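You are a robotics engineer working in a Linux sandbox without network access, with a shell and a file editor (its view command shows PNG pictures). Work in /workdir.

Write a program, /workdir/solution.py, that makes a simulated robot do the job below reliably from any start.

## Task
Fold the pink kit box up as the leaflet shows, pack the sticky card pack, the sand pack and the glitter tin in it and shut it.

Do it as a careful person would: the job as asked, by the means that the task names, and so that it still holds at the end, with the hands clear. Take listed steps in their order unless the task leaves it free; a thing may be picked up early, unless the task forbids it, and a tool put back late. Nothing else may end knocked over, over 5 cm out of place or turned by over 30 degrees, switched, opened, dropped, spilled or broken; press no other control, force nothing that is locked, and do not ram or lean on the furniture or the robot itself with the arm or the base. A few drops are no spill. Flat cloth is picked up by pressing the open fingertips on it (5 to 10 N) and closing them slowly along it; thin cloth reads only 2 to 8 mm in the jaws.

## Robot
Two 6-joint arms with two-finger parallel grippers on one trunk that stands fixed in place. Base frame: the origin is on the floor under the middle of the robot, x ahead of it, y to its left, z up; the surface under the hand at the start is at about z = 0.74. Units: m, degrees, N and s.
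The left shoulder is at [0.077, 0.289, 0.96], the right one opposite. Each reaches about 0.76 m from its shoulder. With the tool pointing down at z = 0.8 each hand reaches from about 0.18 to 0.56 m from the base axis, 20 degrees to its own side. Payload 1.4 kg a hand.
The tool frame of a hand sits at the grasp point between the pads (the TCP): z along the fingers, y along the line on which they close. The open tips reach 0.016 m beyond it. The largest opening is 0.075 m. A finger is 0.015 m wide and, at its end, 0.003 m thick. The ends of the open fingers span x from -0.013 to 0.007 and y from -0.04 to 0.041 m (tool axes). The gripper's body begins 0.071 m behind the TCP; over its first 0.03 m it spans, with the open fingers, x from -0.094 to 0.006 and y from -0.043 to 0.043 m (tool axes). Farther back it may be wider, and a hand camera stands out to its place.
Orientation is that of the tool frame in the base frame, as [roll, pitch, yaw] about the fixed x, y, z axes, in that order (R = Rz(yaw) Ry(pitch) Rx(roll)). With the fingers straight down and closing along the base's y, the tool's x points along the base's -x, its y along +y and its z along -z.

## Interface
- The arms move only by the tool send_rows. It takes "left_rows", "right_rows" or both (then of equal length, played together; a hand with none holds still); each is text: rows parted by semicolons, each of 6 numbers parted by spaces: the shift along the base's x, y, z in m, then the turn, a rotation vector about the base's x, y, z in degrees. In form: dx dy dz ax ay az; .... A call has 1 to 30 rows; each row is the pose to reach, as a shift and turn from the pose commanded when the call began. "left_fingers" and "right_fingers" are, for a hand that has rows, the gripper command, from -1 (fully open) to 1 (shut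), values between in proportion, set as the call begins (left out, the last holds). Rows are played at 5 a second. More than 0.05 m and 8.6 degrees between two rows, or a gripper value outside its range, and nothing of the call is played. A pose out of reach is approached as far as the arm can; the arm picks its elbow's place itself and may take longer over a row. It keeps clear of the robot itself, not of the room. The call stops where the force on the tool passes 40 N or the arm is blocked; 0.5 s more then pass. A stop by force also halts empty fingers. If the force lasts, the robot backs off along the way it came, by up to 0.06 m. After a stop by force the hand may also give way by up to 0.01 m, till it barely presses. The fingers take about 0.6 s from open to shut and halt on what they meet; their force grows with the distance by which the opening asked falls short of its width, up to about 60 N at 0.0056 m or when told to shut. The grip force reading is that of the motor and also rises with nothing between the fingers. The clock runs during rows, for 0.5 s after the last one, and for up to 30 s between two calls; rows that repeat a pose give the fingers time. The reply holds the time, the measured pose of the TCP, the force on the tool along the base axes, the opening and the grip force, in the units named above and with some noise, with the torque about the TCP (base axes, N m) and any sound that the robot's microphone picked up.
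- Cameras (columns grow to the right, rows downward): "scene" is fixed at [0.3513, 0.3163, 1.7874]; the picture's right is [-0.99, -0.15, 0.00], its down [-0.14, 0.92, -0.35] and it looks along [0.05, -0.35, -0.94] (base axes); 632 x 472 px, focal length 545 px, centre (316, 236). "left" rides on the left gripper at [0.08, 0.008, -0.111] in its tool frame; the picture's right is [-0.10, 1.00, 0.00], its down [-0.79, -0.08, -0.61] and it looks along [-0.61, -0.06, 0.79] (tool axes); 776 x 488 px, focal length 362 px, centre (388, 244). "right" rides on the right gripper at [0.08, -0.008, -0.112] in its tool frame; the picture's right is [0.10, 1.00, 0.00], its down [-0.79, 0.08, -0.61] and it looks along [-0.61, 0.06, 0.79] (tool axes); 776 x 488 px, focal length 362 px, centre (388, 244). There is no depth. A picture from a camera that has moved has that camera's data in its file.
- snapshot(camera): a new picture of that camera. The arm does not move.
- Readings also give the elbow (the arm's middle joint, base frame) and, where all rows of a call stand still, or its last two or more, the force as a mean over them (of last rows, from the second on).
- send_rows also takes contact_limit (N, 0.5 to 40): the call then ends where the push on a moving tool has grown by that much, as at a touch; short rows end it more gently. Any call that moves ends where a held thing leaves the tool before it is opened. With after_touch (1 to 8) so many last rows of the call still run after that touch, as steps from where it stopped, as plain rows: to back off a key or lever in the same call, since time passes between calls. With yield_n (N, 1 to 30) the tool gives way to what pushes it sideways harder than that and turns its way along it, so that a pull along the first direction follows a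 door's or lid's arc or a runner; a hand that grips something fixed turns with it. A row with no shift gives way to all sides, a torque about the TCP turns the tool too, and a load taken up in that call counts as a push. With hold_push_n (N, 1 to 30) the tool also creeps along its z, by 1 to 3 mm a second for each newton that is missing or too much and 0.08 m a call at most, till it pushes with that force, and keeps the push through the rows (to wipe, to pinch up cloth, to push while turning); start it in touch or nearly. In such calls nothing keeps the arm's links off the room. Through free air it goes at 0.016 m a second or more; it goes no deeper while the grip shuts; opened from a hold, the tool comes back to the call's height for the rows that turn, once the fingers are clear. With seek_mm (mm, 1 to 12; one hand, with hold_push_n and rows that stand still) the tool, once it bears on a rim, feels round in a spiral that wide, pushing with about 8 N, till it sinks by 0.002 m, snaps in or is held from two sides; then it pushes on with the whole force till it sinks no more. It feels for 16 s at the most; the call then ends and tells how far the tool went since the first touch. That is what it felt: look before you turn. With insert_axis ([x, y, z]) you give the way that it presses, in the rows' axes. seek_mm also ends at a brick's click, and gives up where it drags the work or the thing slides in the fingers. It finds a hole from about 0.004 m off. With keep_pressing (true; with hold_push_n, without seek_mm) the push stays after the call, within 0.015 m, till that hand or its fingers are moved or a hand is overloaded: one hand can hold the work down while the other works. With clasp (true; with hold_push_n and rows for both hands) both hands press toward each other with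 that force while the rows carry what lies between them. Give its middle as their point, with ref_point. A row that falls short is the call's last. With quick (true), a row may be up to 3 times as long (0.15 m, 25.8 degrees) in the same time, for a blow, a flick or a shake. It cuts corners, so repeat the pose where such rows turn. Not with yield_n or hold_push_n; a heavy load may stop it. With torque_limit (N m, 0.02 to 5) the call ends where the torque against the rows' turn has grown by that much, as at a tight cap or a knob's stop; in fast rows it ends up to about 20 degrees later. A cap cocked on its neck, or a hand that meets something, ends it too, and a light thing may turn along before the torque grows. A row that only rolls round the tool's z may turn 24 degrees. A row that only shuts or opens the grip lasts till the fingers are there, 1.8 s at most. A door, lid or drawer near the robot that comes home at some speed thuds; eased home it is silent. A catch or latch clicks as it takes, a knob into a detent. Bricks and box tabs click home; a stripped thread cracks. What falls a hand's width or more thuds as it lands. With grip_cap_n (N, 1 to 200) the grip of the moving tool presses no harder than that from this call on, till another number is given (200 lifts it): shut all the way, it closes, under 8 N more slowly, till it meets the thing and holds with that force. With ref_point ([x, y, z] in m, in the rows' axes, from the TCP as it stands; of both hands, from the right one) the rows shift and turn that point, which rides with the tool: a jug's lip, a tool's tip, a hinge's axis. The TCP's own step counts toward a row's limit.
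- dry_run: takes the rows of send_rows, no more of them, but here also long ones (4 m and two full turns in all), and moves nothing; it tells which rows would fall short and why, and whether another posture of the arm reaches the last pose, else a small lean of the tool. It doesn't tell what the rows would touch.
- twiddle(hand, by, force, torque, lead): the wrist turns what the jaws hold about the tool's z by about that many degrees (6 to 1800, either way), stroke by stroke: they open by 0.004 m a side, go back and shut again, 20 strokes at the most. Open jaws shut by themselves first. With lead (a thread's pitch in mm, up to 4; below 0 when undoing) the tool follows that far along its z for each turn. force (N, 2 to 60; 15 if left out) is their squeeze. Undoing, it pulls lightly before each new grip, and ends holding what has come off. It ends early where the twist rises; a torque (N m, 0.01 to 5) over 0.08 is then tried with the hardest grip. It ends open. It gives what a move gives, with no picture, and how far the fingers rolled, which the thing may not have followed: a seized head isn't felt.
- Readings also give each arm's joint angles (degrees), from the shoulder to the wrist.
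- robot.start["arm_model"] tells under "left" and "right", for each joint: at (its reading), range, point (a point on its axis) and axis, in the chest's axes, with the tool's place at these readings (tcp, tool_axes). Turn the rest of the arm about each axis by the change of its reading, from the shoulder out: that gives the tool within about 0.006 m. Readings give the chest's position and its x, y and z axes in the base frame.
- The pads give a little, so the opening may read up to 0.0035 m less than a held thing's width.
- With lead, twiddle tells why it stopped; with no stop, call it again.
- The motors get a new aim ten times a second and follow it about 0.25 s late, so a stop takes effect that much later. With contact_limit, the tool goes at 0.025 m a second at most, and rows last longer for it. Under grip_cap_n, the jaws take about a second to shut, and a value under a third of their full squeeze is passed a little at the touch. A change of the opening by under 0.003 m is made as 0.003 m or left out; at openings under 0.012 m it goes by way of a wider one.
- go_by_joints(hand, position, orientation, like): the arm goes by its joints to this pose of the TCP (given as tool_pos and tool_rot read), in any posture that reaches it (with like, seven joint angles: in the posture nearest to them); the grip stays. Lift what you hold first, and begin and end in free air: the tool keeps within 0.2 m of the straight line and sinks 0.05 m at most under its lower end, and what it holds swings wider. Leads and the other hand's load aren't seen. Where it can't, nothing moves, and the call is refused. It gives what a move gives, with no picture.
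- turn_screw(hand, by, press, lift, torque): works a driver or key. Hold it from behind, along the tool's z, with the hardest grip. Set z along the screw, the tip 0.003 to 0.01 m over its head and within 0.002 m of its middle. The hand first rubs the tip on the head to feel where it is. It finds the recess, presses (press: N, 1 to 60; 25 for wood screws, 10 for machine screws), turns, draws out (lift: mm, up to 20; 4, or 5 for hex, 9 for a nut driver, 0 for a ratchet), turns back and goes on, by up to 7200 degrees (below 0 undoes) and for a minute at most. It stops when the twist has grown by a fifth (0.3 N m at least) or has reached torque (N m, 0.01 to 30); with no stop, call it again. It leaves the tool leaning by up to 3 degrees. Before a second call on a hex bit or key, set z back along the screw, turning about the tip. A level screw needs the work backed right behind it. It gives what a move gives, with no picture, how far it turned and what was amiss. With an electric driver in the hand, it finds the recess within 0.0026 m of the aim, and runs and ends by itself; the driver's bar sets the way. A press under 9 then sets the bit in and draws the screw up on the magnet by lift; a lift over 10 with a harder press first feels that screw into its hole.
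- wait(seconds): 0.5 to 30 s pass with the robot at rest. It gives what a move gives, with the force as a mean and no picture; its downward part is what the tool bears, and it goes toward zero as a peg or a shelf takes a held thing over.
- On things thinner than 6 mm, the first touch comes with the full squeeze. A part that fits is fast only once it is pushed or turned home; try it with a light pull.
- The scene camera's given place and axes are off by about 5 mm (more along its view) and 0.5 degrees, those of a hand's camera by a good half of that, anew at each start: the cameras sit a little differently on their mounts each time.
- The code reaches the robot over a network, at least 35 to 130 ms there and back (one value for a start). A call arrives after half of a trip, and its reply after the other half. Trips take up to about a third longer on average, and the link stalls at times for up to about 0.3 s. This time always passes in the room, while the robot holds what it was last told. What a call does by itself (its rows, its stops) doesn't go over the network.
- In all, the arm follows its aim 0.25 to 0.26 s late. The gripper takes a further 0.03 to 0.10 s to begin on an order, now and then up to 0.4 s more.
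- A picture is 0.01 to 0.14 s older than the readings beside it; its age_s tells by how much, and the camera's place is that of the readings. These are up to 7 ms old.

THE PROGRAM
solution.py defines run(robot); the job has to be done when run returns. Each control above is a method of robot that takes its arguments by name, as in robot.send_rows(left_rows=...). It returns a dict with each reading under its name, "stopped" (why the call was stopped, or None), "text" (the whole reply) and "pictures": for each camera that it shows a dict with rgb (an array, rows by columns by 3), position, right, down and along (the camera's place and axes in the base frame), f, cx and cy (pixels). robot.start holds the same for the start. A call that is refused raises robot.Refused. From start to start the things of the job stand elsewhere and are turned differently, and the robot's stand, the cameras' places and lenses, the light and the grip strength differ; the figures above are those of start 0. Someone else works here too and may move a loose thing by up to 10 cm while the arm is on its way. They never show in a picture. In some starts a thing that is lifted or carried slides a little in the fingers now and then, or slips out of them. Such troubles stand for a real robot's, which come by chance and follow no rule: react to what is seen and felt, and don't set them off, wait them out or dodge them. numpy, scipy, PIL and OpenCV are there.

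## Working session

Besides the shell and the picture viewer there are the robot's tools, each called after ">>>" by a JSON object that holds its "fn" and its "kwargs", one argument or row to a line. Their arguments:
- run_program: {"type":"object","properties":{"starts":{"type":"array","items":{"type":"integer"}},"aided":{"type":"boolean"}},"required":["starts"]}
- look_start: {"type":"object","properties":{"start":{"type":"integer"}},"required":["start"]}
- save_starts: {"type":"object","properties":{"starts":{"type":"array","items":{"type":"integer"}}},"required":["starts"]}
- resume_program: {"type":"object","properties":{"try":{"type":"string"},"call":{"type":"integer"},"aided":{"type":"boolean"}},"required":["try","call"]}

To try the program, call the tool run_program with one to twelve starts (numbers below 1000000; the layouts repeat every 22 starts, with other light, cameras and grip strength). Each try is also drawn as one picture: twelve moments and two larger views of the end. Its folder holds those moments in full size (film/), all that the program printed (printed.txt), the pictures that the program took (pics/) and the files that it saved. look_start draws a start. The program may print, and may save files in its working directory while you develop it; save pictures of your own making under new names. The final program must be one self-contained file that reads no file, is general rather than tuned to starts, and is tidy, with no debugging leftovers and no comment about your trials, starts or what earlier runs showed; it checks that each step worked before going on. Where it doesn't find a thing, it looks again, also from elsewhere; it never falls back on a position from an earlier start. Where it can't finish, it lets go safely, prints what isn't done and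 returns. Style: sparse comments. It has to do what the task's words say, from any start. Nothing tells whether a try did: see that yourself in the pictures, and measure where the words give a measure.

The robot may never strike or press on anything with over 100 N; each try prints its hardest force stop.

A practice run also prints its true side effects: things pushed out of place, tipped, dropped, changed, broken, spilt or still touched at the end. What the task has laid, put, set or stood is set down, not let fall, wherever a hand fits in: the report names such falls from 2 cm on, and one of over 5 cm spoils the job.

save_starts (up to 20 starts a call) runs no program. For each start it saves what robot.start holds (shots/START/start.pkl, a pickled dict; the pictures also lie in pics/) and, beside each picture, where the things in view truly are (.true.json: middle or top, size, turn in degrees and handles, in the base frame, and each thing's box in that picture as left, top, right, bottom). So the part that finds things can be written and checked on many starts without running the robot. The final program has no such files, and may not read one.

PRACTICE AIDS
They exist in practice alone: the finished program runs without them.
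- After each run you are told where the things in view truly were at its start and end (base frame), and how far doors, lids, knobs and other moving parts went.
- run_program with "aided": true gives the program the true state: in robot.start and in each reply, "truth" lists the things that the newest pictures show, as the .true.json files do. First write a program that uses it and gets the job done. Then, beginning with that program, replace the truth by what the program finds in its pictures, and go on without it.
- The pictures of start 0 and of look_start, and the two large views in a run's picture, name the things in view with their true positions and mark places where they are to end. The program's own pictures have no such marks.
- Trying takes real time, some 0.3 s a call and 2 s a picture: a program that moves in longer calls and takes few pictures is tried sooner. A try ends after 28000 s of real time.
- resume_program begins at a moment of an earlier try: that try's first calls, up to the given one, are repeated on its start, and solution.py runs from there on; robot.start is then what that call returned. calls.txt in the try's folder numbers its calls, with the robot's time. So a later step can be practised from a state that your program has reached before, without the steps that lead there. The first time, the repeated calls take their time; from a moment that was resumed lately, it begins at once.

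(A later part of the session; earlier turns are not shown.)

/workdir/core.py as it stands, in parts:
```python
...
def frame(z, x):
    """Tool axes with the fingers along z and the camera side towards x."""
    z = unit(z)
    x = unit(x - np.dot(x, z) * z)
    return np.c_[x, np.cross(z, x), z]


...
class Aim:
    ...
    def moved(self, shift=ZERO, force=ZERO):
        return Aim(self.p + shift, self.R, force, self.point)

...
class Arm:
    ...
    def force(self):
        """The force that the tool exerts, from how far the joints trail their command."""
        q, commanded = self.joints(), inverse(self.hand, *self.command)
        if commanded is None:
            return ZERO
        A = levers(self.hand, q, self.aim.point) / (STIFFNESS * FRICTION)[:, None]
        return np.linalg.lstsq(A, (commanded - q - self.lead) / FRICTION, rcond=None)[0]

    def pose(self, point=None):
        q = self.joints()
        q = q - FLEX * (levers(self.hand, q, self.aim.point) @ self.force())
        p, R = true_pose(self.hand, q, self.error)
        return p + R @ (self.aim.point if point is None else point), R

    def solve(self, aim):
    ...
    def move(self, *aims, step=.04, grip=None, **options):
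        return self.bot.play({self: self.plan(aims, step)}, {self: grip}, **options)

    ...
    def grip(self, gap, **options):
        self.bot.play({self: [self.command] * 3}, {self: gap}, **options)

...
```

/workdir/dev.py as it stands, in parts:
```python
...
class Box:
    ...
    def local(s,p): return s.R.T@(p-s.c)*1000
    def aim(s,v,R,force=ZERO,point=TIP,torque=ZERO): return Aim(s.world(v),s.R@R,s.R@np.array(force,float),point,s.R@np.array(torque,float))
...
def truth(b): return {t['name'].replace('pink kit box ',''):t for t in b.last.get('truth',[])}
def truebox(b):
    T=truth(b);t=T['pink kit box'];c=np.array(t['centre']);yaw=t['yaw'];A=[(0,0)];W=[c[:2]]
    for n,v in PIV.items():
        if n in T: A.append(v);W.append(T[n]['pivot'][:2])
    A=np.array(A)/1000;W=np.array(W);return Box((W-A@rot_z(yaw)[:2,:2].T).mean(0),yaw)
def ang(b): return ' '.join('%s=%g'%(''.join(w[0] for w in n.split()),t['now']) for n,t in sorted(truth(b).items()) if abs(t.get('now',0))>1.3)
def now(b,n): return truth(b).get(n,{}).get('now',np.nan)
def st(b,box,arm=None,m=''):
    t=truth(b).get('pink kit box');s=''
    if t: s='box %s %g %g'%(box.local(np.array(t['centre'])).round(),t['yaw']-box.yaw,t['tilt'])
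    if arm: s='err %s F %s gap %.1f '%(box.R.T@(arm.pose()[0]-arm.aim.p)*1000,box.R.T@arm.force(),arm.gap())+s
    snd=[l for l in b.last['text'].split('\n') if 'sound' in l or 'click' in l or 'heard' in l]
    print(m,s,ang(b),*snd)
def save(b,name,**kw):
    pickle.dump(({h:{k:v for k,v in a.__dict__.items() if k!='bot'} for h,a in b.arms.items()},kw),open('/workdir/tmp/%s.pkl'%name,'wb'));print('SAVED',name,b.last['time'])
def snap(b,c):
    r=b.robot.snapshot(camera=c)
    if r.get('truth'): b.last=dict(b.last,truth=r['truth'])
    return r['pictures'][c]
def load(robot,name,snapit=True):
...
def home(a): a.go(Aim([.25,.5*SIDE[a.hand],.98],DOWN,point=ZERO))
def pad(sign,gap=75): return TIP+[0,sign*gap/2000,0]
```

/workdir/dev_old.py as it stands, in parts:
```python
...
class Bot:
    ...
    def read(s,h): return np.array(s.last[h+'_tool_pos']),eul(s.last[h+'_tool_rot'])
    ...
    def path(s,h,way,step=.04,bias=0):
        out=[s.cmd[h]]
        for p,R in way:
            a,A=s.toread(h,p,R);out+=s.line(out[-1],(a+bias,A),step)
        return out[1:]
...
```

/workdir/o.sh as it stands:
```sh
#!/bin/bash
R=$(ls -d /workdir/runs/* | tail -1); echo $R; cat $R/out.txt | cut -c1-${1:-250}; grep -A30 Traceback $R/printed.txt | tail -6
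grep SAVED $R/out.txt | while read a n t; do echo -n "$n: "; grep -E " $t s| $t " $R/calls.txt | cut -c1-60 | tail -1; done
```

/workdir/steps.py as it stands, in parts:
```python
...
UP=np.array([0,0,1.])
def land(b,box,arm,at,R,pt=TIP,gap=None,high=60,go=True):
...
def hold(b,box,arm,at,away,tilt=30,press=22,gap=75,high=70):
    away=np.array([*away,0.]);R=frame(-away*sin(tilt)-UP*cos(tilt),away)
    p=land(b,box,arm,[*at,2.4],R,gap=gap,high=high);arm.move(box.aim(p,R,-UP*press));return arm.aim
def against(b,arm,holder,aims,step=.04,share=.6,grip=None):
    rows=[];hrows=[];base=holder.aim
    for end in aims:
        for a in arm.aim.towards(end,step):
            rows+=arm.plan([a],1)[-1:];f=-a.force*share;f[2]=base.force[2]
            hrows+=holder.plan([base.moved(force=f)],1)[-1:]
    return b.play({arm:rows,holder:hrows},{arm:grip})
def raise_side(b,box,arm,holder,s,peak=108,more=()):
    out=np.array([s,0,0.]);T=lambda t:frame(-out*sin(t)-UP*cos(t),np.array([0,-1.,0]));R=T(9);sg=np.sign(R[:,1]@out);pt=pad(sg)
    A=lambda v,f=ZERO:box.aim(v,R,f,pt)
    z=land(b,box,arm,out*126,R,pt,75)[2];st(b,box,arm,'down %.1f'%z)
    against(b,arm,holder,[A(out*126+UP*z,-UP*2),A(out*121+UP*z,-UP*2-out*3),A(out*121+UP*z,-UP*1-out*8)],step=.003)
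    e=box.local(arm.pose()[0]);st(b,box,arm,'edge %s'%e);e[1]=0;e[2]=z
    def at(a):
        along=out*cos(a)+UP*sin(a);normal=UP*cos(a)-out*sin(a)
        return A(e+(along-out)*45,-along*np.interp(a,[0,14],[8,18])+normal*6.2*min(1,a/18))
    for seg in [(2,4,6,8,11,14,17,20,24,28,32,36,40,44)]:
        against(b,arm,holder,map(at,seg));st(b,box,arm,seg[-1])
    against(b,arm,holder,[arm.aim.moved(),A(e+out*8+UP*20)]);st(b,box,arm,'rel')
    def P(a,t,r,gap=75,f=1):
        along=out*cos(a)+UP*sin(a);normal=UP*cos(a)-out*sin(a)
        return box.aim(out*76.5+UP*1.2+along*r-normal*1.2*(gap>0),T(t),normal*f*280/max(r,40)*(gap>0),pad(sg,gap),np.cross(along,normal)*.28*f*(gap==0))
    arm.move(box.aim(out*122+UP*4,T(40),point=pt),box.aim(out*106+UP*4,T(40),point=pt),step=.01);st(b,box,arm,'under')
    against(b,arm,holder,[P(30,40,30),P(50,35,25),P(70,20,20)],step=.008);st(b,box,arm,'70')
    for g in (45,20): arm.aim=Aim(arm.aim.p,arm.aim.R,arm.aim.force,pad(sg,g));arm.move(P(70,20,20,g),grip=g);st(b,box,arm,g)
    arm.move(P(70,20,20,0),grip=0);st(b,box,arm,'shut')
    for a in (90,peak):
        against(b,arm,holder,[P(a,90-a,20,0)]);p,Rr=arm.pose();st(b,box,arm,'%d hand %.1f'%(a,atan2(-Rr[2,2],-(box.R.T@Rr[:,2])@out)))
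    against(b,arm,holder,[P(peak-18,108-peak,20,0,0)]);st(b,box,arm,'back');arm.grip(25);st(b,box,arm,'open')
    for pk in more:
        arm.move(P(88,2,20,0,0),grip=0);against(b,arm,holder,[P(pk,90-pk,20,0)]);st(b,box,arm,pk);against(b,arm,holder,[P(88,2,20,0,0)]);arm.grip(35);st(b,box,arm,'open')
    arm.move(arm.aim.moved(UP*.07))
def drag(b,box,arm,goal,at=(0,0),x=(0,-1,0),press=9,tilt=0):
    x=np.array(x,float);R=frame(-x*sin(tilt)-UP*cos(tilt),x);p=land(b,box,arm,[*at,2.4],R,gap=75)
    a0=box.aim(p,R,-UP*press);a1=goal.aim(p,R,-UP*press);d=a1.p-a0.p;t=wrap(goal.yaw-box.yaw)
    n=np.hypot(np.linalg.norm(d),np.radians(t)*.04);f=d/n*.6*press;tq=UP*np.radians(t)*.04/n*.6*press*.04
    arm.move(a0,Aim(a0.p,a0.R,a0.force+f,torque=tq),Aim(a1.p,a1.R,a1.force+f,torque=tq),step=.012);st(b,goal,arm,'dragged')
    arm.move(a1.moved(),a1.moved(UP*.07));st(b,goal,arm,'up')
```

```bash
cd /workdir; ./o.sh
```

```text
/workdir/runs/020_start1
dragged err [-1.1 -2.4 -0.1] F [ -2.4  -3.2 -11.2] gap 75.0 box [9. 8. 1.] -1 0 
up err [-5.   5.4 -3.7] F [ 2.  -1.2  3.6] gap 75.0 box [8. 7. 2.] -1 0 
hold err [-1.1 -4.  -0.3] F [  1.7   0.1 -18.8] gap 74.7 box [-0. -0.  1.] 0 0 
down -0.9 err [ 0.2 -0.7  2.3] F [-0.1  0.1 -2.9] gap 75.0 box [-0. -0.  1.] 0 0 
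edge [-119.5   -1.8   -0.3] err [ 1.5 -1.8  0.5] F [ 6.5  0.4 -4.4] gap 75.0 box [-0. -0.  1.] 0 0 
44 err [28.5 -1.2 -2.2] F [ 7.7  1.5 -1.5] gap 74.3 box [ 7. -1.  1.] 0 0 
rel err [-0.7 -3.7  0.1] F [0.5 0.9 0.9] gap 75.0 box [ 7. -1.  1.] 0 0 
under err [-2.1 -0.6 -1.2] F [-0.   0.5  1.9] gap 75.0 box [ 7. -1.  1.] 0 0 
70 err [13.5  0.5  9.1] F [ 5.6 -1.2 -7.6] gap 74.5 box [ 7. -1.  1.] 0 0 
45 err [16.4  2.8  7. ] F [ 1.5 -0.6 -1.5] gap 44.6 box [ 7. -1.  1.] 0 0 
20 err [18.   2.3  7.3] F [ 0.2 -0.3 -0.7] gap 19.8 box [ 7. -1.  1.] 0 0 
shut err [3.2 2.4 2. ] F [-0.6 -1.1 -4. ] gap 0.0 box [ 7. -1.  1.] 0 0 
90 hand 89.9 err [ 1.3  0.7 -1.3] F [-1.6  0.3  2.8] gap 0.0 box [ 7. -1.  1.] 0 0 
100 hand 99.8 err [ 0.1  1.2 -1.2] F [-0.3  0.4  4.8] gap 0.0 box [ 7. -1.  1.] 0 0 
back err [-2.2 -0.3 -0.5] F [0.8 0.2 2.8] gap 0.0 box [ 7. -1.  1.] 0 0 
open err [-0.8  0.8  0.5] F [ 0.8 -0.4  0.4] gap 25.1 box [ 7. -1.  1.] 0 0 
106 err [ 0.4  2.8 -2.6] F [ 1.3  1.1 10.9] gap 0.0 box [ 7. -1.  1.] 0 0 
open err [-0.3 -0.5 -0.7] F [0.1 0.6 4.6] gap 35.0 box [ 7. -1.  1.] 0 0 
112 err [-5.9 10.3  5.3] F [ 4.7 -4.6  1.6] gap 0.0 box [ 7. -1.  1.] 0 0 
open err [-0.5  0.9 -0.3] F [ 0.5 -0.3  1.8] gap 35.0 box [ 7. -1.  1.] 0 0 
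 box [ 7. -1.  1.] 0 0 
 box [ 7. -1.  1.] 0 0 
 box [ 7. -1.  1.] 0 0 
hold err [1.1 1.  0.1] F [  0.1  -0.7 -22.1] gap 74.5 box [1. 1. 1.] 0 0 
down -2.4 err [-0.2 -2.5  2.8] F [-0.   0.8 -2.8] gap 75.0 box [1. 1. 1.] 0 0 
edge [116.5  -2.9  -1.3] err [-4.5 -2.9  1.1] F [-6.   1.1 -3.5] gap 75.0 box [1. 1. 1.] 0 0 
44 err [-8.6 -6.9 -8.1] F [-12.4   1.9   7.1] gap 73.8 box [-4.  2.  1.] -1 0 
rel err [-1.  -2.1  0.6] F [-0.4  0.1 -3.7] gap 75.0 box [-4.  3.  1.] -1 0 
under err [ 3.7  0.2 -3.1] F [-1.9 -0.3 -0.1] gap 75.0 box [-4.  2.  1.] -1 0 
70 err [-17.6  -1.3  15.7] F [-10.3  -0.  -19.9] gap 74.3 box [-6.  3.  1.] 0 0 
45 err [-18.7   3.3   9.3] F [-2.  -0.  -3.6] gap 45.3 box [-6.  3.  1.] 0 0 
20 err [-18.    2.3   9. ] F [-0.8  0.3 -1.1] gap 20.5 box [-6.  3.  1.] 0 0 
shut err [-3.1  2.2  3.3] F [ 1.  -0.2 -2.7] gap 0.0 box [-6.  3.  1.] 0 0 
90 hand 89.8 err [-0.8  1.9  1.4] F [ 0.8 -0.5 -3. ] gap 0.0 box [-6.  3.  1.] 0 0 
STOP None ['right hand out of reach, approached as far as the arm can: row 3 (row 3: the arm would meet the other arm; short by 0.003 m and 3.0 degrees)']
110 hand 102.5 err [0. 0. 0.] F [0. 0. 0.] gap 0.0 box [-6.  3.  1.] 0 0 
back err [ 7.7 -4.1 -1.3] F [-1.4  1.1  1. ] gap 0.0 box [-6.  3.  1.] 0 0 
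open err [ 4.  -2.7 -2.1] F [-0.3  1.   5.6] gap 25.1 box [-6.  3.  1.] 0 0 
SAVED s1 152.6
s1: 106 152.6 s send_rows
```

```bash
cd /workdir; cat > solution.py <<'E'
import sys
sys.path.insert(0,'/workdir')
from steps import *
def trial(b,box,arm,holder,s,tilt,segs,N0,N1,go):
    out=np.array([s,0,0.]);T=lambda t:frame(-out*sin(t)-UP*cos(t),np.array([0,-1.,0]));R=T(tilt);sg=np.sign(R[:,1]@out);pt=pad(sg)
    A=lambda v,f=ZERO:box.aim(v,R,f,pt)
    z=land(b,box,arm,out*128,R,pt,75,high=25,go=go)[2]
    against(b,arm,holder,[A(out*128+UP*z,-UP*2),A(out*121+UP*z,-UP*2-out*3),A(out*121+UP*z,-UP*1-out*N0)],step=.003)
    e=box.local(arm.pose()[0]);print('tilt',tilt,N0,N1,'z %.1f'%z,'edge',e,box.R.T@arm.force(),ang(b),end=' | ');e[1]=0;e[2]=z
    def at(a):
        along=out*cos(a)+UP*sin(a);normal=UP*cos(a)-out*sin(a)
        return A(e+(along-out)*45,-along*np.interp(a,[0,14],[N0,N1])+normal*6.2*min(1,a/18))
    for seg in segs:
        against(b,arm,holder,map(at,seg));p=box.local(arm.pose()[0])-e;print('%g(%.1f,%.1f)'%(now(b,'left side'),-s*p[0],p[2]-45*sin(now(b,'left side'))),end=' ')
        if -s*p[0]>12: break
    against(b,arm,holder,[arm.aim.moved(),A(e+out*14+UP*20)]);st(b,box)
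def run(robot):
    b,L,R,kw=load(robot,'s0');box=truebox(b)
    drag(b,box,R,Box((.37,0),-90));box=truebox(b)
    hold(b,box,R,(35,0),(1,0));st(b,box,R,'hold');go=True
    slow=[(2,4),(6,8),(11,14)];fast=[(2,4,6,8,11,14)];fine=[(1,2,3,4,5,6),(7,8,9,10,11,12,13,14)]
    for tilt,segs,N0,N1 in [(9,slow,8,18),(9,fast,8,18),(9,fine,8,18),(9,fast,12,18),(15,fast,8,18),(25,fast,8,18),(5,fast,8,18),(9,fast,8,18),(15,slow,8,18),(9,fast,6,14)]:
        trial(b,box,L,R,-1,tilt,segs,N0,N1,go);go=False;box=truebox(b)
E
```

```text
(no output)
```

>>> {"fn": "resume_program", "kwargs": {
  "try": "007_start1",
  "call": 35,
  "aided": true
}}

```text
start 1: the program ran to its end; ended at 151 s after 97 calls; force stops 1, the hardest at 40 N; side effects: none; picture: runs/021_start1/film.png
truly, at the start (base frame, m): pink kit box middle [0.416, -0.038, 0.741], turned -92.0 degrees; sticky card pack middle [0.37, -0.352, 0.748], turned 7.0 degrees; pink kit box inside top [0.417, -0.038, 0.743], turned -92.0 degrees; sand pack middle [0.609, 0.262, 0.749], turned 132.0 degrees; glitter tin middle [0.383, 0.231, 0.749], turned -76.0 degrees; pink kit box right front ear middle [0.319, -0.134, 0.741], turned to -0.0 degrees (shut 90.0, open 0.0); pink kit box right side middle [0.413, -0.137, 0.741], turned to -0.0 degrees (shut 90.0, open 0.0); pink kit box front wall middle [0.324, -0.035, 0.741], turned to -0.0 degrees (shut 90.0, open 0.0); pink kit box right back ear middle [0.504, -0.139, 0.741], turned to 0.0 degrees (shut 90.0, open 0.0); pink kit box wall top middle [0.298, -0.035, 0.741], turned to -0.0 degrees (shut 90.0, open 0.0); pink kit box left front ear middle [0.324, 0.064, 0.741], turned to -0.0 degrees (shut 90.0, open 0.0); pink kit box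 inner wall middle [0.273, -0.034, 0.741], turned to 0.0 degrees (shut 90.0, open 0.0); pink kit box left side middle [0.419, 0.061, 0.741], turned to -0.0 degrees (shut 90.0, open 0.0); pink kit box back wall middle [0.507, -0.04, 0.741], turned to -0.0 degrees (shut 90.0, open 0.0); pink kit box right lid wing middle [0.594, -0.132, 0.741], turned to 0.0 degrees (shut 90.0, open 0.0); pink kit box left back ear middle [0.51, 0.058, 0.741], turned to 0.0 degrees (shut 90.0, open 0.0)
truly, at the end (base frame, m): pink kit box middle [0.382, -0.055, 0.741], turned -86.0 degrees; sticky card pack middle [0.37, -0.352, 0.748], turned 7.0 degrees; pink kit box inside top [0.384, -0.054, 0.743], turned -86.0 degrees; sand pack middle [0.609, 0.262, 0.749], turned 132.0 degrees; glitter tin middle [0.383, 0.231, 0.749], turned -76.0 degrees; pink kit box left side middle [0.375, 0.044, 0.742], turned to 0.0 degrees (shut 90.0, open 0.0); pink kit box front wall middle [0.291, -0.061, 0.742], turned to 0.0 degrees (shut 90.0, open 0.0); pink kit box left front ear middle [0.281, 0.038, 0.742], turned to 0.0 degrees (shut 90.0, open 0.0); pink kit box left back ear middle [0.466, 0.051, 0.742], turned to 0.0 degrees (shut 90.0, open 0.0); pink kit box back wall middle [0.474, -0.048, 0.741], turned to -0.0 degrees (shut 90.0, open 0.0); pink kit box right side middle [0.389, -0.154, 0.742], turned to 0.1 degrees (shut 90.0, open 0.0); pink kit box wall top middle [0.265, -0.063, 0.742], turned to 0.0 degrees (shut 90.0, open 0.0); pink kit box inner wall middle [0.24, -0.065, 0.742], turned to 0.0 degrees (shut 90.0, open 0.0); pink kit box right back ear middle [0.48, -0.147, 0.742], turned to 0.1 degrees (shut 90.0, open 0.0); pink kit box lid middle [0.56, -0.042, 0.741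], turned to 0.0 degrees (shut 90.0, open 0.0); pink kit box left lid wing middle [0.557, 0.047, 0.742], turned to 0.0 degrees (shut 90.0, open 0.0)
truly, parts that move: pink kit box right front ear turns from 90 (shut) to 0 (open) degrees: -0 at the start, -0 to -0 on the way, 0 at the end; pink kit box right side turns from 90 (shut) to 0 (open) degrees: -0 at the start, -0 to 0.1 on the way, 0.1 at the end; pink kit box front wall turns from 90 (shut) to 0 (open) degrees: -0 at the start, -0 to -0 on the way, 0 at the end; pink kit box right back ear turns from 90 (shut) to 0 (open) degrees: 0 at the start, 0 to 0.1 on the way, 0.1 at the end; pink kit box wall top turns from 90 (shut) to 0 (open) degrees: -0 at the start, -0 to -0 on the way, 0 at the end; pink kit box left front ear turns from 90 (shut) to 0 (open) degrees: -0 at the start, -0 to -0 on the way, 0 at the end; pink kit box inner wall turns from 90 (shut) to 0 (open) degrees: 0 at the start, 0 to 0 on the way, 0 at the end; pink kit box left side turns from 90 (shut) to 0 (open) degrees: -0 at the start, -0 to 8 on the way, 0 at the end
```

```bash
cd /workdir; ./o.sh
```

```text
/workdir/runs/021_start1
dragged err [-1.6 -2.6  0.2] F [ -2.2  -3.  -11.9] gap 75.0 box [8. 6. 1.] -1 0 
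up err [-5.   5.4 -3.7] F [ 2.2 -1.1  4.7] gap 75.0 box [8. 6. 2.] -1 0 
hold err [ 0.7 -3.3 -0.4] F [ -0.1  -0.  -21.2] gap 75.0 box [ 0. -0.  1.] 0 0 
tilt 9 8 18 z -0.8 edge [-119.2   -3.6    0.2] [ 6.4  0.7 -5.5]  | 3.2(0.0,1.5) 8(0.6,2.0) STOP stopped in row 2 (right hand): the force on the tool passed its limit at 40 N (the readings are from after the stop); the commanded pose is now the measur
0(53.9,35.2)  box [ 5. -0.  1.] 0 0 
tilt 9 8 18 z -1.3 edge [-131.2   -7.4    0.1] [ 9.9  1.6 -4.4]  | 0(32.2,14.5)  box [5. 0. 1.] 1 0 
tilt 9 8 18 z -1.3 edge [-110.9   -4.     0.5] [ 3.6  1.6 -3.7]  | -0(14.8,6.1)  box [24.  4.  2.] 3 0 
tilt 9 12 18 z -0.5 edge [-117.1   -7.3    0.6] [ 9.6  2.2 -4.1]  | -0(2.7,9.4)  box [6. 1. 2.] 0 0 
tilt 15 8 18 z -0.7 edge [-119.3   -5.9    1. ] [ 6.4  2.  -3.7]  | -0(1.6,11.1)  box [ 4. -0.  2.] 1 0 
tilt 25 8 18 z -0.6 edge [-115.3   -1.8    3.9] [ 6.2  0.9 -3.9]  | -0(1.4,12.6)  box [-0. -0.  2.] 0 0 
tilt 5 8 18 z -0.8 edge [-128.1   -6.4    1.1] [  8.4  -0.1 -13.1]  | 0(1.3,7.8)  box [3. 1. 2.] 0 0 
tilt 9 8 18 z -0.3 edge [-128.    -7.6    1.1] [ 9.   1.  -9.4]  | 0(-0.0,9.9)  box [ 0. -0.  1.] 0 0 
tilt 15 8 18 z -0.4 edge [-125.9   -7.2    0.4] [ 8.8  1.9 -3.8]  | 0(0.0,2.7) 0(-0.3,6.1) 0(1.2,11.1)  box [ 0. -0.  2.] 0 0 
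tilt 9 6 14 z -0.6 edge [-129.5   -7.     0.7] [ 7.2  1.  -8.8]  | 0(-0.1,8.6)  box [ 0. -0.  1.] 0 0 
```

```bash
cd /workdir; python3 - <<'E'
s=open('steps.py').read()
s=s[:s.index('def raise_side')]+s[s.index('def drag'):]
s+='''
def pry(b,box,arm,holder,edge,out,length,peak,x,push=8,back=18,watch=None,seg=3):
    out=np.array(out,float);edge=np.array([*edge,0.]);R=frame(-out*sin(9)-UP*cos(9),np.array(x,float));pt=pad(np.sign(R[:,1]@out))
    A=lambda v,f=ZERO:box.aim(v,R,f,pt)
    z=land(b,box,arm,edge+out*7,R,pt,75)[2];edge[2]=z
    arm.move(A(edge+out*7-UP*.3),A(edge-out*8-UP*.3),step=.003);e=box.local(arm.pose()[0]);st(b,box,arm,'z %.1f touch %s'%(z,e));e[2]=z
    arm.aim=A(e,-out*3);arm.wanted=arm.solve(arm.aim)
    def at(a,n=push):
        along=out*cos(a)+UP*sin(a);normal=UP*cos(a)-out*sin(a)
        return A(e+(along-out)*length,-along*n+normal*300/length*min(1,a/20))
    against(b,arm,holder,[at(0)],share=.4);st(b,box,arm,'pushed')
    path=np.r_[np.cumsum([2,2,3,4,5]),np.arange(24,np.radians(peak)*length,8),np.radians(peak)*length]/length*57.3
    for part in np.array_split(path,seg):
        against(b,arm,holder,map(at,part),share=.4);st(b,box,arm,'%.0f'%part[-1])
    against(b,arm,holder,map(at,np.linspace(peak,peak-back,5)[1:]),share=.4);st(b,box,arm,'back')
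    a=peak-back;against(b,arm,holder,[at(a,0).moved(),A(e+(out*cos(a)+UP*sin(a))*(length+25)-out*length)]);st(b,box,arm,'off')
def side_aim(box,s,a,tilt=0,r=20,press=0,m=0):
    """side s at angle a from the table; the base turned up by tilt about the other side's crease"""
    out=np.array([s,0,0.]);along=out*cos(a)+UP*sin(a);crease=-out*76.5+(out*cos(tilt)+UP*sin(tilt))*153+UP*1.2
    return box.aim(crease+along*r,frame(-along,np.array([0,-1.,0])),-UP*press,TIP,np.cross(out,UP)*.28*m)
'''
open('steps.py','w').write(s)
E
cat > solution.py <<'E'
import sys
sys.path.insert(0,'/workdir')
from steps import *
def run(robot):
    b,L,R,kw=load(robot,'s0');box=truebox(b)
    drag(b,box,R,Box((.36,0),-90));box=truebox(b)
    hold(b,box,R,(93,0),(1,0),tilt=35,press=17);st(b,box,R,'hold')
    pry(b,box,L,R,(-121,0),(-1,0,0),197.5,60,(0,-1,0))
    snap(b,'scene');snap(b,'right');t=38
    L.move(side_aim(box,-1,t,t,70));L.move(side_aim(box,-1,t,t,20),step=.02);st(b,box,L,'in');L.grip(0);st(b,box,L,'grip')
    R.move(R.aim.moved(),R.aim.moved(np.array([0,-.04,.06])));home(R);st(b,box,L,'free')
    for a,tl in [(45,25),(55,10),(65,0),(90,0),(110,0)]:
        L.move(side_aim(box,-1,a,tl,20,4*(tl==0)+2,1),step=.015);st(b,box,L,a)
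    L.move(side_aim(box,-1,88));L.grip(30);st(b,box,L,'open');L.move(L.aim.moved(UP*.06));home(L);snap(b,'scene');box=truebox(b);t=now(b,'right side')
    R.go(side_aim(box,1,t+5,0,75));R.move(side_aim(box,1,t+5,0,55),grip=30);R.move(side_aim(box,1,t+5),step=.02);R.grip(0);st(b,box,R,'grip')
    for a in (65,90,106):
        R.move(side_aim(box,1,a,0,20,6,1),step=.015);st(b,box,R,a)
    R.move(side_aim(box,1,86));R.grip(30);st(b,box,R,'open');R.move(R.aim.moved(UP*.06));home(R);b.last=robot.wait(seconds=20);snap(b,'scene');st(b,box)
    save(b,'s1',box=box)
E
```

```text
(no output)
```

>>> {"fn": "resume_program", "kwargs": {
  "try": "007_start1",
  "call": 35,
  "aided": true
}}

```text
start 1: the program crashed; ended at 89 s after 43 calls; force stops 0; side effects: none; picture: runs/022_start1/film.png
truly, at the start (base frame, m): pink kit box middle [0.416, -0.038, 0.741], turned -92.0 degrees; sticky card pack middle [0.37, -0.352, 0.748], turned 7.0 degrees; pink kit box inside top [0.417, -0.038, 0.743], turned -92.0 degrees; sand pack middle [0.609, 0.262, 0.749], turned 132.0 degrees; glitter tin middle [0.383, 0.231, 0.749], turned -76.0 degrees; pink kit box right front ear middle [0.319, -0.134, 0.741], turned to -0.0 degrees (shut 90.0, open 0.0); pink kit box right side middle [0.413, -0.137, 0.741], turned to -0.0 degrees (shut 90.0, open 0.0); pink kit box front wall middle [0.324, -0.035, 0.741], turned to -0.0 degrees (shut 90.0, open 0.0); pink kit box right back ear middle [0.504, -0.139, 0.741], turned to 0.0 degrees (shut 90.0, open 0.0); pink kit box wall top middle [0.298, -0.035, 0.741], turned to -0.0 degrees (shut 90.0, open 0.0); pink kit box left front ear middle [0.324, 0.064, 0.741], turned to -0.0 degrees (shut 90.0,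 open 0.0); pink kit box inner wall middle [0.273, -0.034, 0.741], turned to 0.0 degrees (shut 90.0, open 0.0); pink kit box left side middle [0.419, 0.061, 0.741], turned to -0.0 degrees (shut 90.0, open 0.0); pink kit box back wall middle [0.507, -0.04, 0.741], turned to -0.0 degrees (shut 90.0, open 0.0); pink kit box right lid wing middle [0.594, -0.132, 0.741], turned to 0.0 degrees (shut 90.0, open 0.0); pink kit box left back ear middle [0.51, 0.058, 0.741], turned to 0.0 degrees (shut 90.0, open 0.0)
truly, at the end (base frame, m): pink kit box middle [0.367, -0.008, 0.742], turned -91.0 degrees; sticky card pack middle [0.37, -0.352, 0.748], turned 7.0 degrees; pink kit box inside top [0.368, -0.008, 0.743], turned -91.0 degrees; sand pack middle [0.609, 0.262, 0.749], turned 132.0 degrees; glitter tin middle [0.383, 0.231, 0.749], turned -76.0 degrees
truly, parts that move: pink kit box right front ear turns from 90 (shut) to 0 (open) degrees: -0 at the start, -0 to 0.3 on the way, 0.3 at the end; pink kit box right side turns from 90 (shut) to 0 (open) degrees: -0 at the start, -0 to 36.8 on the way, 11.6 at the end; pink kit box front wall turns from 90 (shut) to 0 (open) degrees: -0 at the start, -0 to 0.9 on the way, 0.6 at the end; pink kit box right back ear turns from 90 (shut) to 0 (open) degrees: 0 at the start, 0 to 0.2 on the way, 0.2 at the end; pink kit box wall top turns from 90 (shut) to 0 (open) degrees: -0 at the start, -0 to -0 on the way, -0 at the end; pink kit box left front ear turns from 90 (shut) to 0 (open) degrees: -0 at the start, -0 to -0 on the way, 0 at the end; pink kit box inner wall turns from 90 (shut) to 0 (open) degrees: 0 at the start, 0 to 0 on the way, -0 at the end; pink kit box left side turns from 90 (shut) to 0 (open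) degrees: -0 at the start, -0.5 to 6.3 on the way, -0.2 at the end
  r = _umath_linalg.det(a, signature=signature)
Traceback (most recent call last):
  File "solution.py", line 15, in run
    R.go(side_aim(box,1,t+5,0,75));R.move(side_aim(box,1,t+5,0,55),grip=30);R.move(side_aim(box,1,t+5),step=.02);R.grip(0);st(b,box,R,'grip')
    ~~~~^^^^^^^^^^^^^^^^^^^^^^^^^^
  File "/workdir/core.py", line 257, in go
    hand=self.hand, position=p.tolist(), orientation=Rot.from_matrix(R).as_euler('xyz', degrees=True).tolist())
                                                     ~~~~~~~~~~~~~~~^^^
  File "scipy/spatial/transform/_rotation.pyx", line 1159, in scipy.spatial.transform._rotation.Rotation.from_matrix
numpy.linalg.LinAlgError: SVD did not converge
```

```bash
cd /workdir; ./o.sh
```

```text
/workdir/runs/022_start1
dragged err [-0.1 -3.4 -0.4] F [-1.8 -2.8 -6.3] gap 75.0 box [8. 7. 1.] -1 0 
up err [-4.9  5.3 -3.4] F [ 1.7 -1.3  2.3] gap 75.0 box [8. 7. 2.] -1 0 
hold err [-0.4 -3.5  0.2] F [  0.5   0.2 -14.6] gap 74.7 box [0. 0. 2.] 0 0 
z -0.7 touch [-119.5   -1.2   -1. ] err [-6.5 -1.2  0.1] F [2.1 0.3 1. ] gap 75.0 box [0. 0. 2.] 0 0 
pushed err [ 0.1 -1.2  0.9] F [ 6.1  0.3 -5.9] gap 75.0 box [0. 0. 2.] 0 0 
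16 err [-1.1 -0.5 -0.5] F [7.6 0.7 0.6] gap 75.0 box [ 2. -1. 21.] 0 15 bw=4 ls=4.1 rs=14.5
39 err [-2.9 -1.6  0.1] F [ 7.5 -0.1 -8.5] gap 75.0 box [16. -0. 48.] 0 37 bw=10.9 ls=6.3 rs=36.8
60 err [12.4  4.6 -5.7] F [ 0.5  1.8 12.3] gap 75.0 box [-1.  0.  7.] 0 4 bw=1.4 rlw=1.4 rs=3.8
back err [17.9  0.7 -2.2] F [0.4 1.4 2.3] gap 75.0 box [-1.  0.  7.] 0 4 bw=1.4 rlw=1.4 rs=3.8
off err [ 5.6 -2.  -1.2] F [-2.6  2.2  7.1] gap 75.0 box [-1.  0.  7.] 0 4 bw=1.4 rlw=1.4 rs=3.8
in err [-0.3 -3.4 -0.7] F [ 0.6  1.3 -0.3] gap 75.0 box [-1.  0.  7.] 0 4 bw=1.4 rlw=1.4 rs=3.8
grip err [ 0.4 -0.8 -2.7] F [-1.9  0.1  1.9] gap 0.0 box [-1.  0.  7.] 0 4 bw=1.4 rlw=1.4 rs=3.8
free err [ 0.7 -0.8 -2.6] F [-2.5  0.1  2.2] gap 0.0 box [0. 0. 2.] 0 0 rs=11.6
45 err [-3.6  0.7 -5.3] F [ 0.4 -0.3 -0.9] gap 0.0 box [0. 0. 2.] 0 0 rs=11.6
55 err [-4.7 -1.2 -5.1] F [ 0.7  0.1 -0.8] gap 0.0 box [0. 0. 2.] 0 0 rs=11.6
65 err [-5.5 -0.4 -6.8] F [-1.4  0.3  0.1] gap 0.0 box [0. 0. 2.] 0 0 rs=11.6
90 err [ 0.1  4.5 -6. ] F [-1.4  0.1  5.8] gap 0.0 box [0. 0. 2.] 0 0 rs=11.6
110 err [ 4.   3.3 -6.6] F [0.4 2.  7.1] gap 0.0 box [0. 0. 2.] 0 0 rs=11.6
open err [ 0.1 -0.  -0.6] F [0.1 0.2 3. ] gap 29.9 box [0. 0. 2.] 0 0 rs=11.6
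    u, s, vh = gufunc(a, signature=signature)
               ~~~~~~^^^^^^^^^^^^^^^^^^^^^^^^
    raise LinAlgError("SVD did not converge")
numpy.linalg.LinAlgError: SVD did not converge
```

```bash
cd /workdir; cat > solution.py <<'E'
import sys
sys.path.insert(0,'/workdir')
from steps import *
def trial(b,box,arm,holder,prog,push,go):
    out=np.array([-1.,0,0]);edge=np.array([-121,0,0.]);length=197.5;T=lambda t:frame(-out*sin(t)-UP*cos(t),np.array([0,-1.,0]));R=T(9);pt=pad(np.sign(R[:,1]@out))
    A=lambda v,f=ZERO,t=9:box.aim(v,T(t),f,pt)
    z=land(b,box,arm,edge+out*7,R,pt,75,high=30,go=go)[2];edge[2]=z
    arm.move(A(edge+out*7-UP*.3),A(edge-out*8-UP*.3),step=.003);e=box.local(arm.pose()[0]);print(push,'z %.1f touch %s'%(z,e),end=' | ');e[2]=z
    arm.aim=A(e,-out*3);arm.wanted=arm.solve(arm.aim)
    def at(a,t,n=push):
        along=out*cos(a)+UP*sin(a);normal=UP*cos(a)-out*sin(a)
        return A(e+(along-out)*length,-along*n+normal*300/length*min(1,a/20),t)
    against(b,arm,holder,[at(0,9)],share=.4)
    for a,t in prog:
        against(b,arm,holder,[at(a,t)],share=.4,step=.005);d=box.local(arm.pose()[0])-box.local(arm.aim.p);tl=truth(b)['pink kit box']['tilt']
        print('%d/%d:%g,%g(%.0f)'%(a,t,now(b,'right side'),now(b,'left side'),-d@(out*cos(a)+UP*sin(a))),end=' ')
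        if now(b,'right side')<a-9: break
    against(b,arm,holder,[arm.aim.moved(),A(e+out*25+UP*(10+length*sin(a)),t=t)]);st(b,box)
def run(robot):
    b,L,R,kw=load(robot,'s0');box=truebox(b)
    drag(b,box,R,Box((.36,0),-90));box=truebox(b)
    hold(b,box,R,(93,0),(1,0),tilt=35,press=17);go=True
    for push,prog in [(8,[(12,9),(12,20),(12,30),(12,40),(12,50),(12,60),(12,70)]),(5,[(12,9),(12,25),(12,40),(12,55),(12,70)]),(12,[(12,9),(12,25),(12,40),(12,55),(12,70)]),(8,[(16,9),(4,9),(16,9),(4,9),(16,9),(4,9),(16,9)]),(8,[(12,9),(20,5),(28,0),(34,-4),(40,-8),(46,-10),(52,-10)])]:
        trial(b,box,L,R,prog,push,go);go=False
E
```

```text
(no output)
```

>>> {"fn": "resume_program", "kwargs": {
  "try": "007_start1",
  "call": 35,
  "aided": true
}}

```text
start 1: the program ran to its end; ended at 146 s after 81 calls; force stops 0; side effects: kit box right side is still touched; picture: runs/023_start1/film.png
truly, at the start (base frame, m): pink kit box middle [0.416, -0.038, 0.741], turned -92.0 degrees; sticky card pack middle [0.37, -0.352, 0.748], turned 7.0 degrees; pink kit box inside top [0.417, -0.038, 0.743], turned -92.0 degrees; sand pack middle [0.609, 0.262, 0.749], turned 132.0 degrees; glitter tin middle [0.383, 0.231, 0.749], turned -76.0 degrees; pink kit box right front ear middle [0.319, -0.134, 0.741], turned to -0.0 degrees (shut 90.0, open 0.0); pink kit box right side middle [0.413, -0.137, 0.741], turned to -0.0 degrees (shut 90.0, open 0.0); pink kit box front wall middle [0.324, -0.035, 0.741], turned to -0.0 degrees (shut 90.0, open 0.0); pink kit box right back ear middle [0.504, -0.139, 0.741], turned to 0.0 degrees (shut 90.0, open 0.0); pink kit box wall top middle [0.298, -0.035, 0.741], turned to -0.0 degrees (shut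 90.0, open 0.0); pink kit box left front ear middle [0.324, 0.064, 0.741], turned to -0.0 degrees (shut 90.0, open 0.0); pink kit box inner wall middle [0.273, -0.034, 0.741], turned to 0.0 degrees (shut 90.0, open 0.0); pink kit box left side middle [0.419, 0.061, 0.741], turned to -0.0 degrees (shut 90.0, open 0.0); pink kit box back wall middle [0.507, -0.04, 0.741], turned to -0.0 degrees (shut 90.0, open 0.0); pink kit box right lid wing middle [0.594, -0.132, 0.741], turned to 0.0 degrees (shut 90.0, open 0.0); pink kit box left back ear middle [0.51, 0.058, 0.741], turned to 0.0 degrees (shut 90.0, open 0.0)
truly, at the end (base frame, m): pink kit box middle [0.365, -0.007, 0.745], turned -91.0 degrees; sticky card pack middle [0.37, -0.352, 0.748], turned 7.0 degrees; pink kit box inside top [0.367, -0.007, 0.747], turned -91.0 degrees; sand pack middle [0.609, 0.262, 0.749], turned 132.0 degrees; glitter tin middle [0.383, 0.231, 0.749], turned -76.0 degrees; pink kit box right side middle [0.364, -0.106, 0.741], turned to 2.7 degrees (shut 90.0, open 0.0); pink kit box right front ear middle [0.27, -0.105, 0.742], turned to 0.1 degrees (shut 90.0, open 0.0); pink kit box right back ear middle [0.455, -0.107, 0.742], turned to 0.1 degrees (shut 90.0, open 0.0); pink kit box front wall middle [0.273, -0.006, 0.745], turned to 0.7 degrees (shut 90.0, open 0.0); pink kit box back wall middle [0.457, -0.008, 0.745], turned to 0.5 degrees (shut 90.0, open 0.0); pink kit box wall top middle [0.248, -0.005, 0.746], turned to -0.1 degrees (shut 90.0, open 0.0); pink kit box left side middle [0.366, 0.092, 0.75], turned to 0.9 degrees (shut 90.0, open 0.0); pink kit box inner wall middle [0.222, -0.005, 0.746], turned to -0.0 degrees (shut 90.0, open 0.0); pink kit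 box left back ear middle [0.458, 0.091, 0.75], turned to -0.2 degrees (shut 90.0, open 0.0); pink kit box right lid wing middle [0.545, -0.098, 0.742], turned to 1.2 degrees (shut 90.0, open 0.0); pink kit box left front ear middle [0.272, 0.093, 0.75], turned to -0.1 degrees (shut 90.0, open 0.0)
truly, parts that move: pink kit box right front ear turns from 90 (shut) to 0 (open) degrees: -0 at the start, -0 to 0.1 on the way, 0.1 at the end; pink kit box right side turns from 90 (shut) to 0 (open) degrees: -0 at the start, -0 to 44.8 on the way, 2.7 at the end; pink kit box front wall turns from 90 (shut) to 0 (open) degrees: -0 at the start, -0 to 1.5 on the way, 0.7 at the end; pink kit box right back ear turns from 90 (shut) to 0 (open) degrees: 0 at the start, 0 to 0.1 on the way, 0.1 at the end; pink kit box wall top turns from 90 (shut) to 0 (open) degrees: -0 at the start, -0.1 to -0 on the way, -0.1 at the end; pink kit box left front ear turns from 90 (shut) to 0 (open) degrees: -0 at the start, -0.1 to 0.1 on the way, -0.1 at the end; pink kit box inner wall turns from 90 (shut) to 0 (open) degrees: 0 at the start, 0 to 0 on the way, -0 at the end; pink kit box left side turns from 90 (shut) to 0 (open) degrees: -0 at the start, -0 to 7.8 on the way, 0.9 at the end
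```

```bash
cd /workdir; ./o.sh 330
```

```text
/workdir/runs/023_start1
dragged err [-0.1 -3.4 -0.4] F [-1.8 -2.8 -6.3] gap 75.0 box [8. 7. 1.] -1 0 
up err [-4.9  5.3 -3.4] F [ 1.7 -1.3  2.3] gap 75.0 box [8. 7. 2.] -1 0 
8 z -1.0 touch [-119.8   -2.1   -1.1] | 12/9:10.6,2.7(-0) 12/20:10.8,2.9(-1) 12/30:10.7,2.9(-1) 12/40:-0,0.8(9)  box [0. 0. 2.] 0 0 
5 z -1.3 touch [-121.5   -1.8   -1.3] | 12/9:10.5,2.4(1) 12/25:10.9,2.5(1) 12/40:11.5,2.6(1) 12/55:-0,0.9(2)  box [ 0. -1.  2.] 0 0 
12 z -0.5 touch [-119.9   -2.2   -0.5] | 12/9:10.8,2.9(-0) 12/25:11.1,3.1(-1) 12/40:14.7,3.9(8) 12/55:14.6,3.9(7) 12/70:12.8,3.8(5)  box [ 0. -1.  2.] 0 0 rlw=1.4
8 z -1.2 touch [-119.2   -1.9   -0.9] | 16/9:14.4,3.4(-1) 4/9:3.9,2.4(-1) 16/9:14.8,3.5(-0) 4/9:4,2.3(-1) 16/9:14.9,3.5(-0) 4/9:4.2,2.4(0) 16/9:14.9,3.3(-0)  box [ 0. -1.  2.] 0 0 
8 z -0.7 touch [-119.3   -3.3   -0.8] | 12/9:11.6,2.1(-0) 20/5:18.9,4.5(-0) 28/0:26.7,5.1(-1) 34/-4:32.6,5.4(-1) 40/-8:38.4,6.1(-1) 46/-10:43.6,7.5(-1) STOP None ['left hand out of reach, approached as far as the arm can: row 3 (row 3: joint 4 at its end (1 is at the shoulder); short by 0.006 m and 0.0 degrees)']
52/-10:44.8,7.8(0)  box [-1. -2.  5.] 0 3 rs=2.7
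```

```bash
cd /workdir; python3 - <<'E'
s=open('steps.py').read()
i=s.index('def pry');j=s.index('def side_aim')
s=s[:i]+'''def pry(b,box,arm,holder,edge,out,length,peak,x,push=8,back=(35,28,22,16),seg=2,lean=-8,go=True):
    out=np.array(out,float);edge=np.array([*edge,0.]);T=lambda t:frame(-out*sin(t)-UP*cos(t),np.array(x,float));R=T(8);pt=pad(np.sign(R[:,1]@out))
    A=lambda v,f=ZERO,t=8:box.aim(v,T(t),f,pt)
    z=land(b,box,arm,edge+out*7,R,pt,75,go=go)[2];edge[2]=z
    arm.move(A(edge+out*7-UP*.3),A(edge-out*8-UP*.3),step=.003);e=box.local(arm.pose()[0]);st(b,box,arm,'z %.1f touch %s'%(z,e));e[2]=z
    arm.aim=A(e,-out*3);arm.wanted=arm.solve(arm.aim)
    def at(a,n=push):
        along=out*cos(a)+UP*sin(a);normal=UP*cos(a)-out*sin(a)
        return A(e+(along-out)*length,-along*n+normal*300/length*min(1,a/20),np.interp(a,[12,peak],[8,lean]))
    against(b,arm,holder,[at(0)],share=.4)
    path=np.r_[np.cumsum([2,2,3,4,5]),np.arange(24,np.radians(peak)*length,8),np.radians(peak)*length]/length*57.3
    for part in np.array_split(path,seg):
        against(b,arm,holder,map(at,part),share=.4);st(b,box,arm,'%.0f'%part[-1])
    for a in back: against(b,arm,holder,[at(a)],share=.4,step=.008);st(b,box,arm,'back %d'%a)
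    against(b,arm,holder,[at(a,0).moved(),A(e+(out*cos(a)+UP*sin(a))*(length+25)-out*length)]);st(b,box,arm,'off')
'''+s[j:]
open('steps.py','w').write(s)
E
cat > solution.py <<'E'
import sys
sys.path.insert(0,'/workdir')
from steps import *
def run(robot):
    b,L,R,kw=load(robot,'s0');box=truebox(b)
    drag(b,box,R,Box((.35,0.02),-90));box=truebox(b)
    hold(b,box,R,(93,0),(1,0),tilt=35,press=17);st(b,box,R,'hold')
    pry(b,box,L,R,(-121,0),(-1,0,0),197.5,46,(0,-1,0),back=(30,22,16))
    for t in (2,10): b.last=robot.wait(seconds=t);st(b,box)
    save(b,'s1',box=box)
    T=lambda t:frame([sin(t),0,-cos(t)],np.array([0,-1.,0]))
    def P(a,r,t=40,gap=75):
        return box.aim(np.array([76.5,0,1.2])+np.array([-cos(a),0,sin(a)])*r,T(t),point=pad(1,gap))
    L.move(P(1,215),P(1,180),step=.02);st(b,box,L,'under')
    for a in (15,30,45,55): L.move(P(a,176),step=.015);st(b,box,L,a)
    t=55;L.move(side_aim(box,-1,t,t,20),step=.01,grip=0);st(b,box,L,'grip')
    R.move(R.aim.moved(),R.aim.moved(np.array([0,-.04,.06])));home(R);snap(b,'scene');st(b,box,L,'free')
    for a,tl in [(55,40),(60,25),(65,10),(70,0),(90,0),(110,0)]:
        L.move(side_aim(box,-1,a,tl,20,4*(tl==0)+2,1),step=.015);st(b,box,L,a)
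    L.move(side_aim(box,-1,88));L.grip(30);st(b,box,L,'open');L.move(L.aim.moved(UP*.06));home(L);snap(b,'scene');st(b,box);box=truebox(b);t=now(b,'right side')
    R.go(side_aim(box,1,t+5,0,75));R.move(side_aim(box,1,t+5,0,55),grip=30);R.move(side_aim(box,1,t+5),step=.02);R.grip(0);st(b,box,R,'grip')
    for a in (65,90,106):
        R.move(side_aim(box,1,a,0,20,6,1),step=.015);st(b,box,R,a)
    R.move(side_aim(box,1,86));R.grip(30);st(b,box,R,'open');R.move(R.aim.moved(UP*.06));home(R);b.last=robot.wait(seconds=20);snap(b,'scene');st(b,box)
    save(b,'s2',box=box)
E
```

```text
(no output)
```

>>> {"fn": "resume_program", "kwargs": {
  "try": "007_start1",
  "call": 35,
  "aided": true
}}

```text
start 1: the program crashed; ended at 108 s after 49 calls; force stops 0; side effects: none; picture: runs/024_start1/film.png
truly, at the start (base frame, m): pink kit box middle [0.416, -0.038, 0.741], turned -92.0 degrees; sticky card pack middle [0.37, -0.352, 0.748], turned 7.0 degrees; pink kit box inside top [0.417, -0.038, 0.743], turned -92.0 degrees; sand pack middle [0.609, 0.262, 0.749], turned 132.0 degrees; glitter tin middle [0.383, 0.231, 0.749], turned -76.0 degrees; pink kit box right front ear middle [0.319, -0.134, 0.741], turned to -0.0 degrees (shut 90.0, open 0.0); pink kit box right side middle [0.413, -0.137, 0.741], turned to -0.0 degrees (shut 90.0, open 0.0); pink kit box front wall middle [0.324, -0.035, 0.741], turned to -0.0 degrees (shut 90.0, open 0.0); pink kit box right back ear middle [0.504, -0.139, 0.741], turned to 0.0 degrees (shut 90.0, open 0.0); pink kit box wall top middle [0.298, -0.035, 0.741], turned to -0.0 degrees (shut 90.0, open 0.0); pink kit box left front ear middle [0.324, 0.064, 0.741], turned to -0.0 degrees (shut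 90.0, open 0.0); pink kit box inner wall middle [0.273, -0.034, 0.741], turned to 0.0 degrees (shut 90.0, open 0.0); pink kit box left side middle [0.419, 0.061, 0.741], turned to -0.0 degrees (shut 90.0, open 0.0); pink kit box back wall middle [0.507, -0.04, 0.741], turned to -0.0 degrees (shut 90.0, open 0.0); pink kit box right lid wing middle [0.594, -0.132, 0.741], turned to 0.0 degrees (shut 90.0, open 0.0); pink kit box left back ear middle [0.51, 0.058, 0.741], turned to 0.0 degrees (shut 90.0, open 0.0)
truly, at the end (base frame, m): pink kit box middle [0.358, -0.004, 0.741], turned -92.0 degrees; sticky card pack middle [0.37, -0.352, 0.748], turned 7.0 degrees; pink kit box inside top [0.36, -0.004, 0.743], turned -92.0 degrees; sand pack middle [0.609, 0.262, 0.749], turned 132.0 degrees; glitter tin middle [0.383, 0.231, 0.749], turned -76.0 degrees
truly, parts that move: pink kit box right front ear turns from 90 (shut) to 0 (open) degrees: -0 at the start, -0 to 0.7 on the way, 0.7 at the end; pink kit box right side turns from 90 (shut) to 0 (open) degrees: -0 at the start, -0 to 52.6 on the way, 25.2 at the end; pink kit box front wall turns from 90 (shut) to 0 (open) degrees: -0 at the start, -0 to 2.2 on the way, 0.7 at the end; pink kit box right back ear turns from 90 (shut) to 0 (open) degrees: 0 at the start, 0 to 0.1 on the way, 0.1 at the end; pink kit box wall top turns from 90 (shut) to 0 (open) degrees: -0 at the start, -0 to -0 on the way, -0 at the end; pink kit box left front ear turns from 90 (shut) to 0 (open) degrees: -0 at the start, -0 to -0 on the way, -0 at the end; pink kit box inner wall turns from 90 (shut) to 0 (open) degrees: 0 at the start, 0 to 0 on the way, -0 at the end; pink kit box left side turns from 90 (shut) to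 0 (open) degrees: -0 at the start, -0 to 109.2 on the way, 54.3 at the end
  r = _umath_linalg.det(a, signature=signature)
Traceback (most recent call last):
  File "solution.py", line 21, in run
    R.go(side_aim(box,1,t+5,0,75));R.move(side_aim(box,1,t+5,0,55),grip=30);R.move(side_aim(box,1,t+5),step=.02);R.grip(0);st(b,box,R,'grip')
    ~~~~^^^^^^^^^^^^^^^^^^^^^^^^^^
  File "/workdir/core.py", line 257, in go
    hand=self.hand, position=p.tolist(), orientation=Rot.from_matrix(R).as_euler('xyz', degrees=True).tolist())
                                                     ~~~~~~~~~~~~~~~^^^
  File "scipy/spatial/transform/_rotation.pyx", line 1159, in scipy.spatial.transform._rotation.Rotation.from_matrix
numpy.linalg.LinAlgError: SVD did not converge
```

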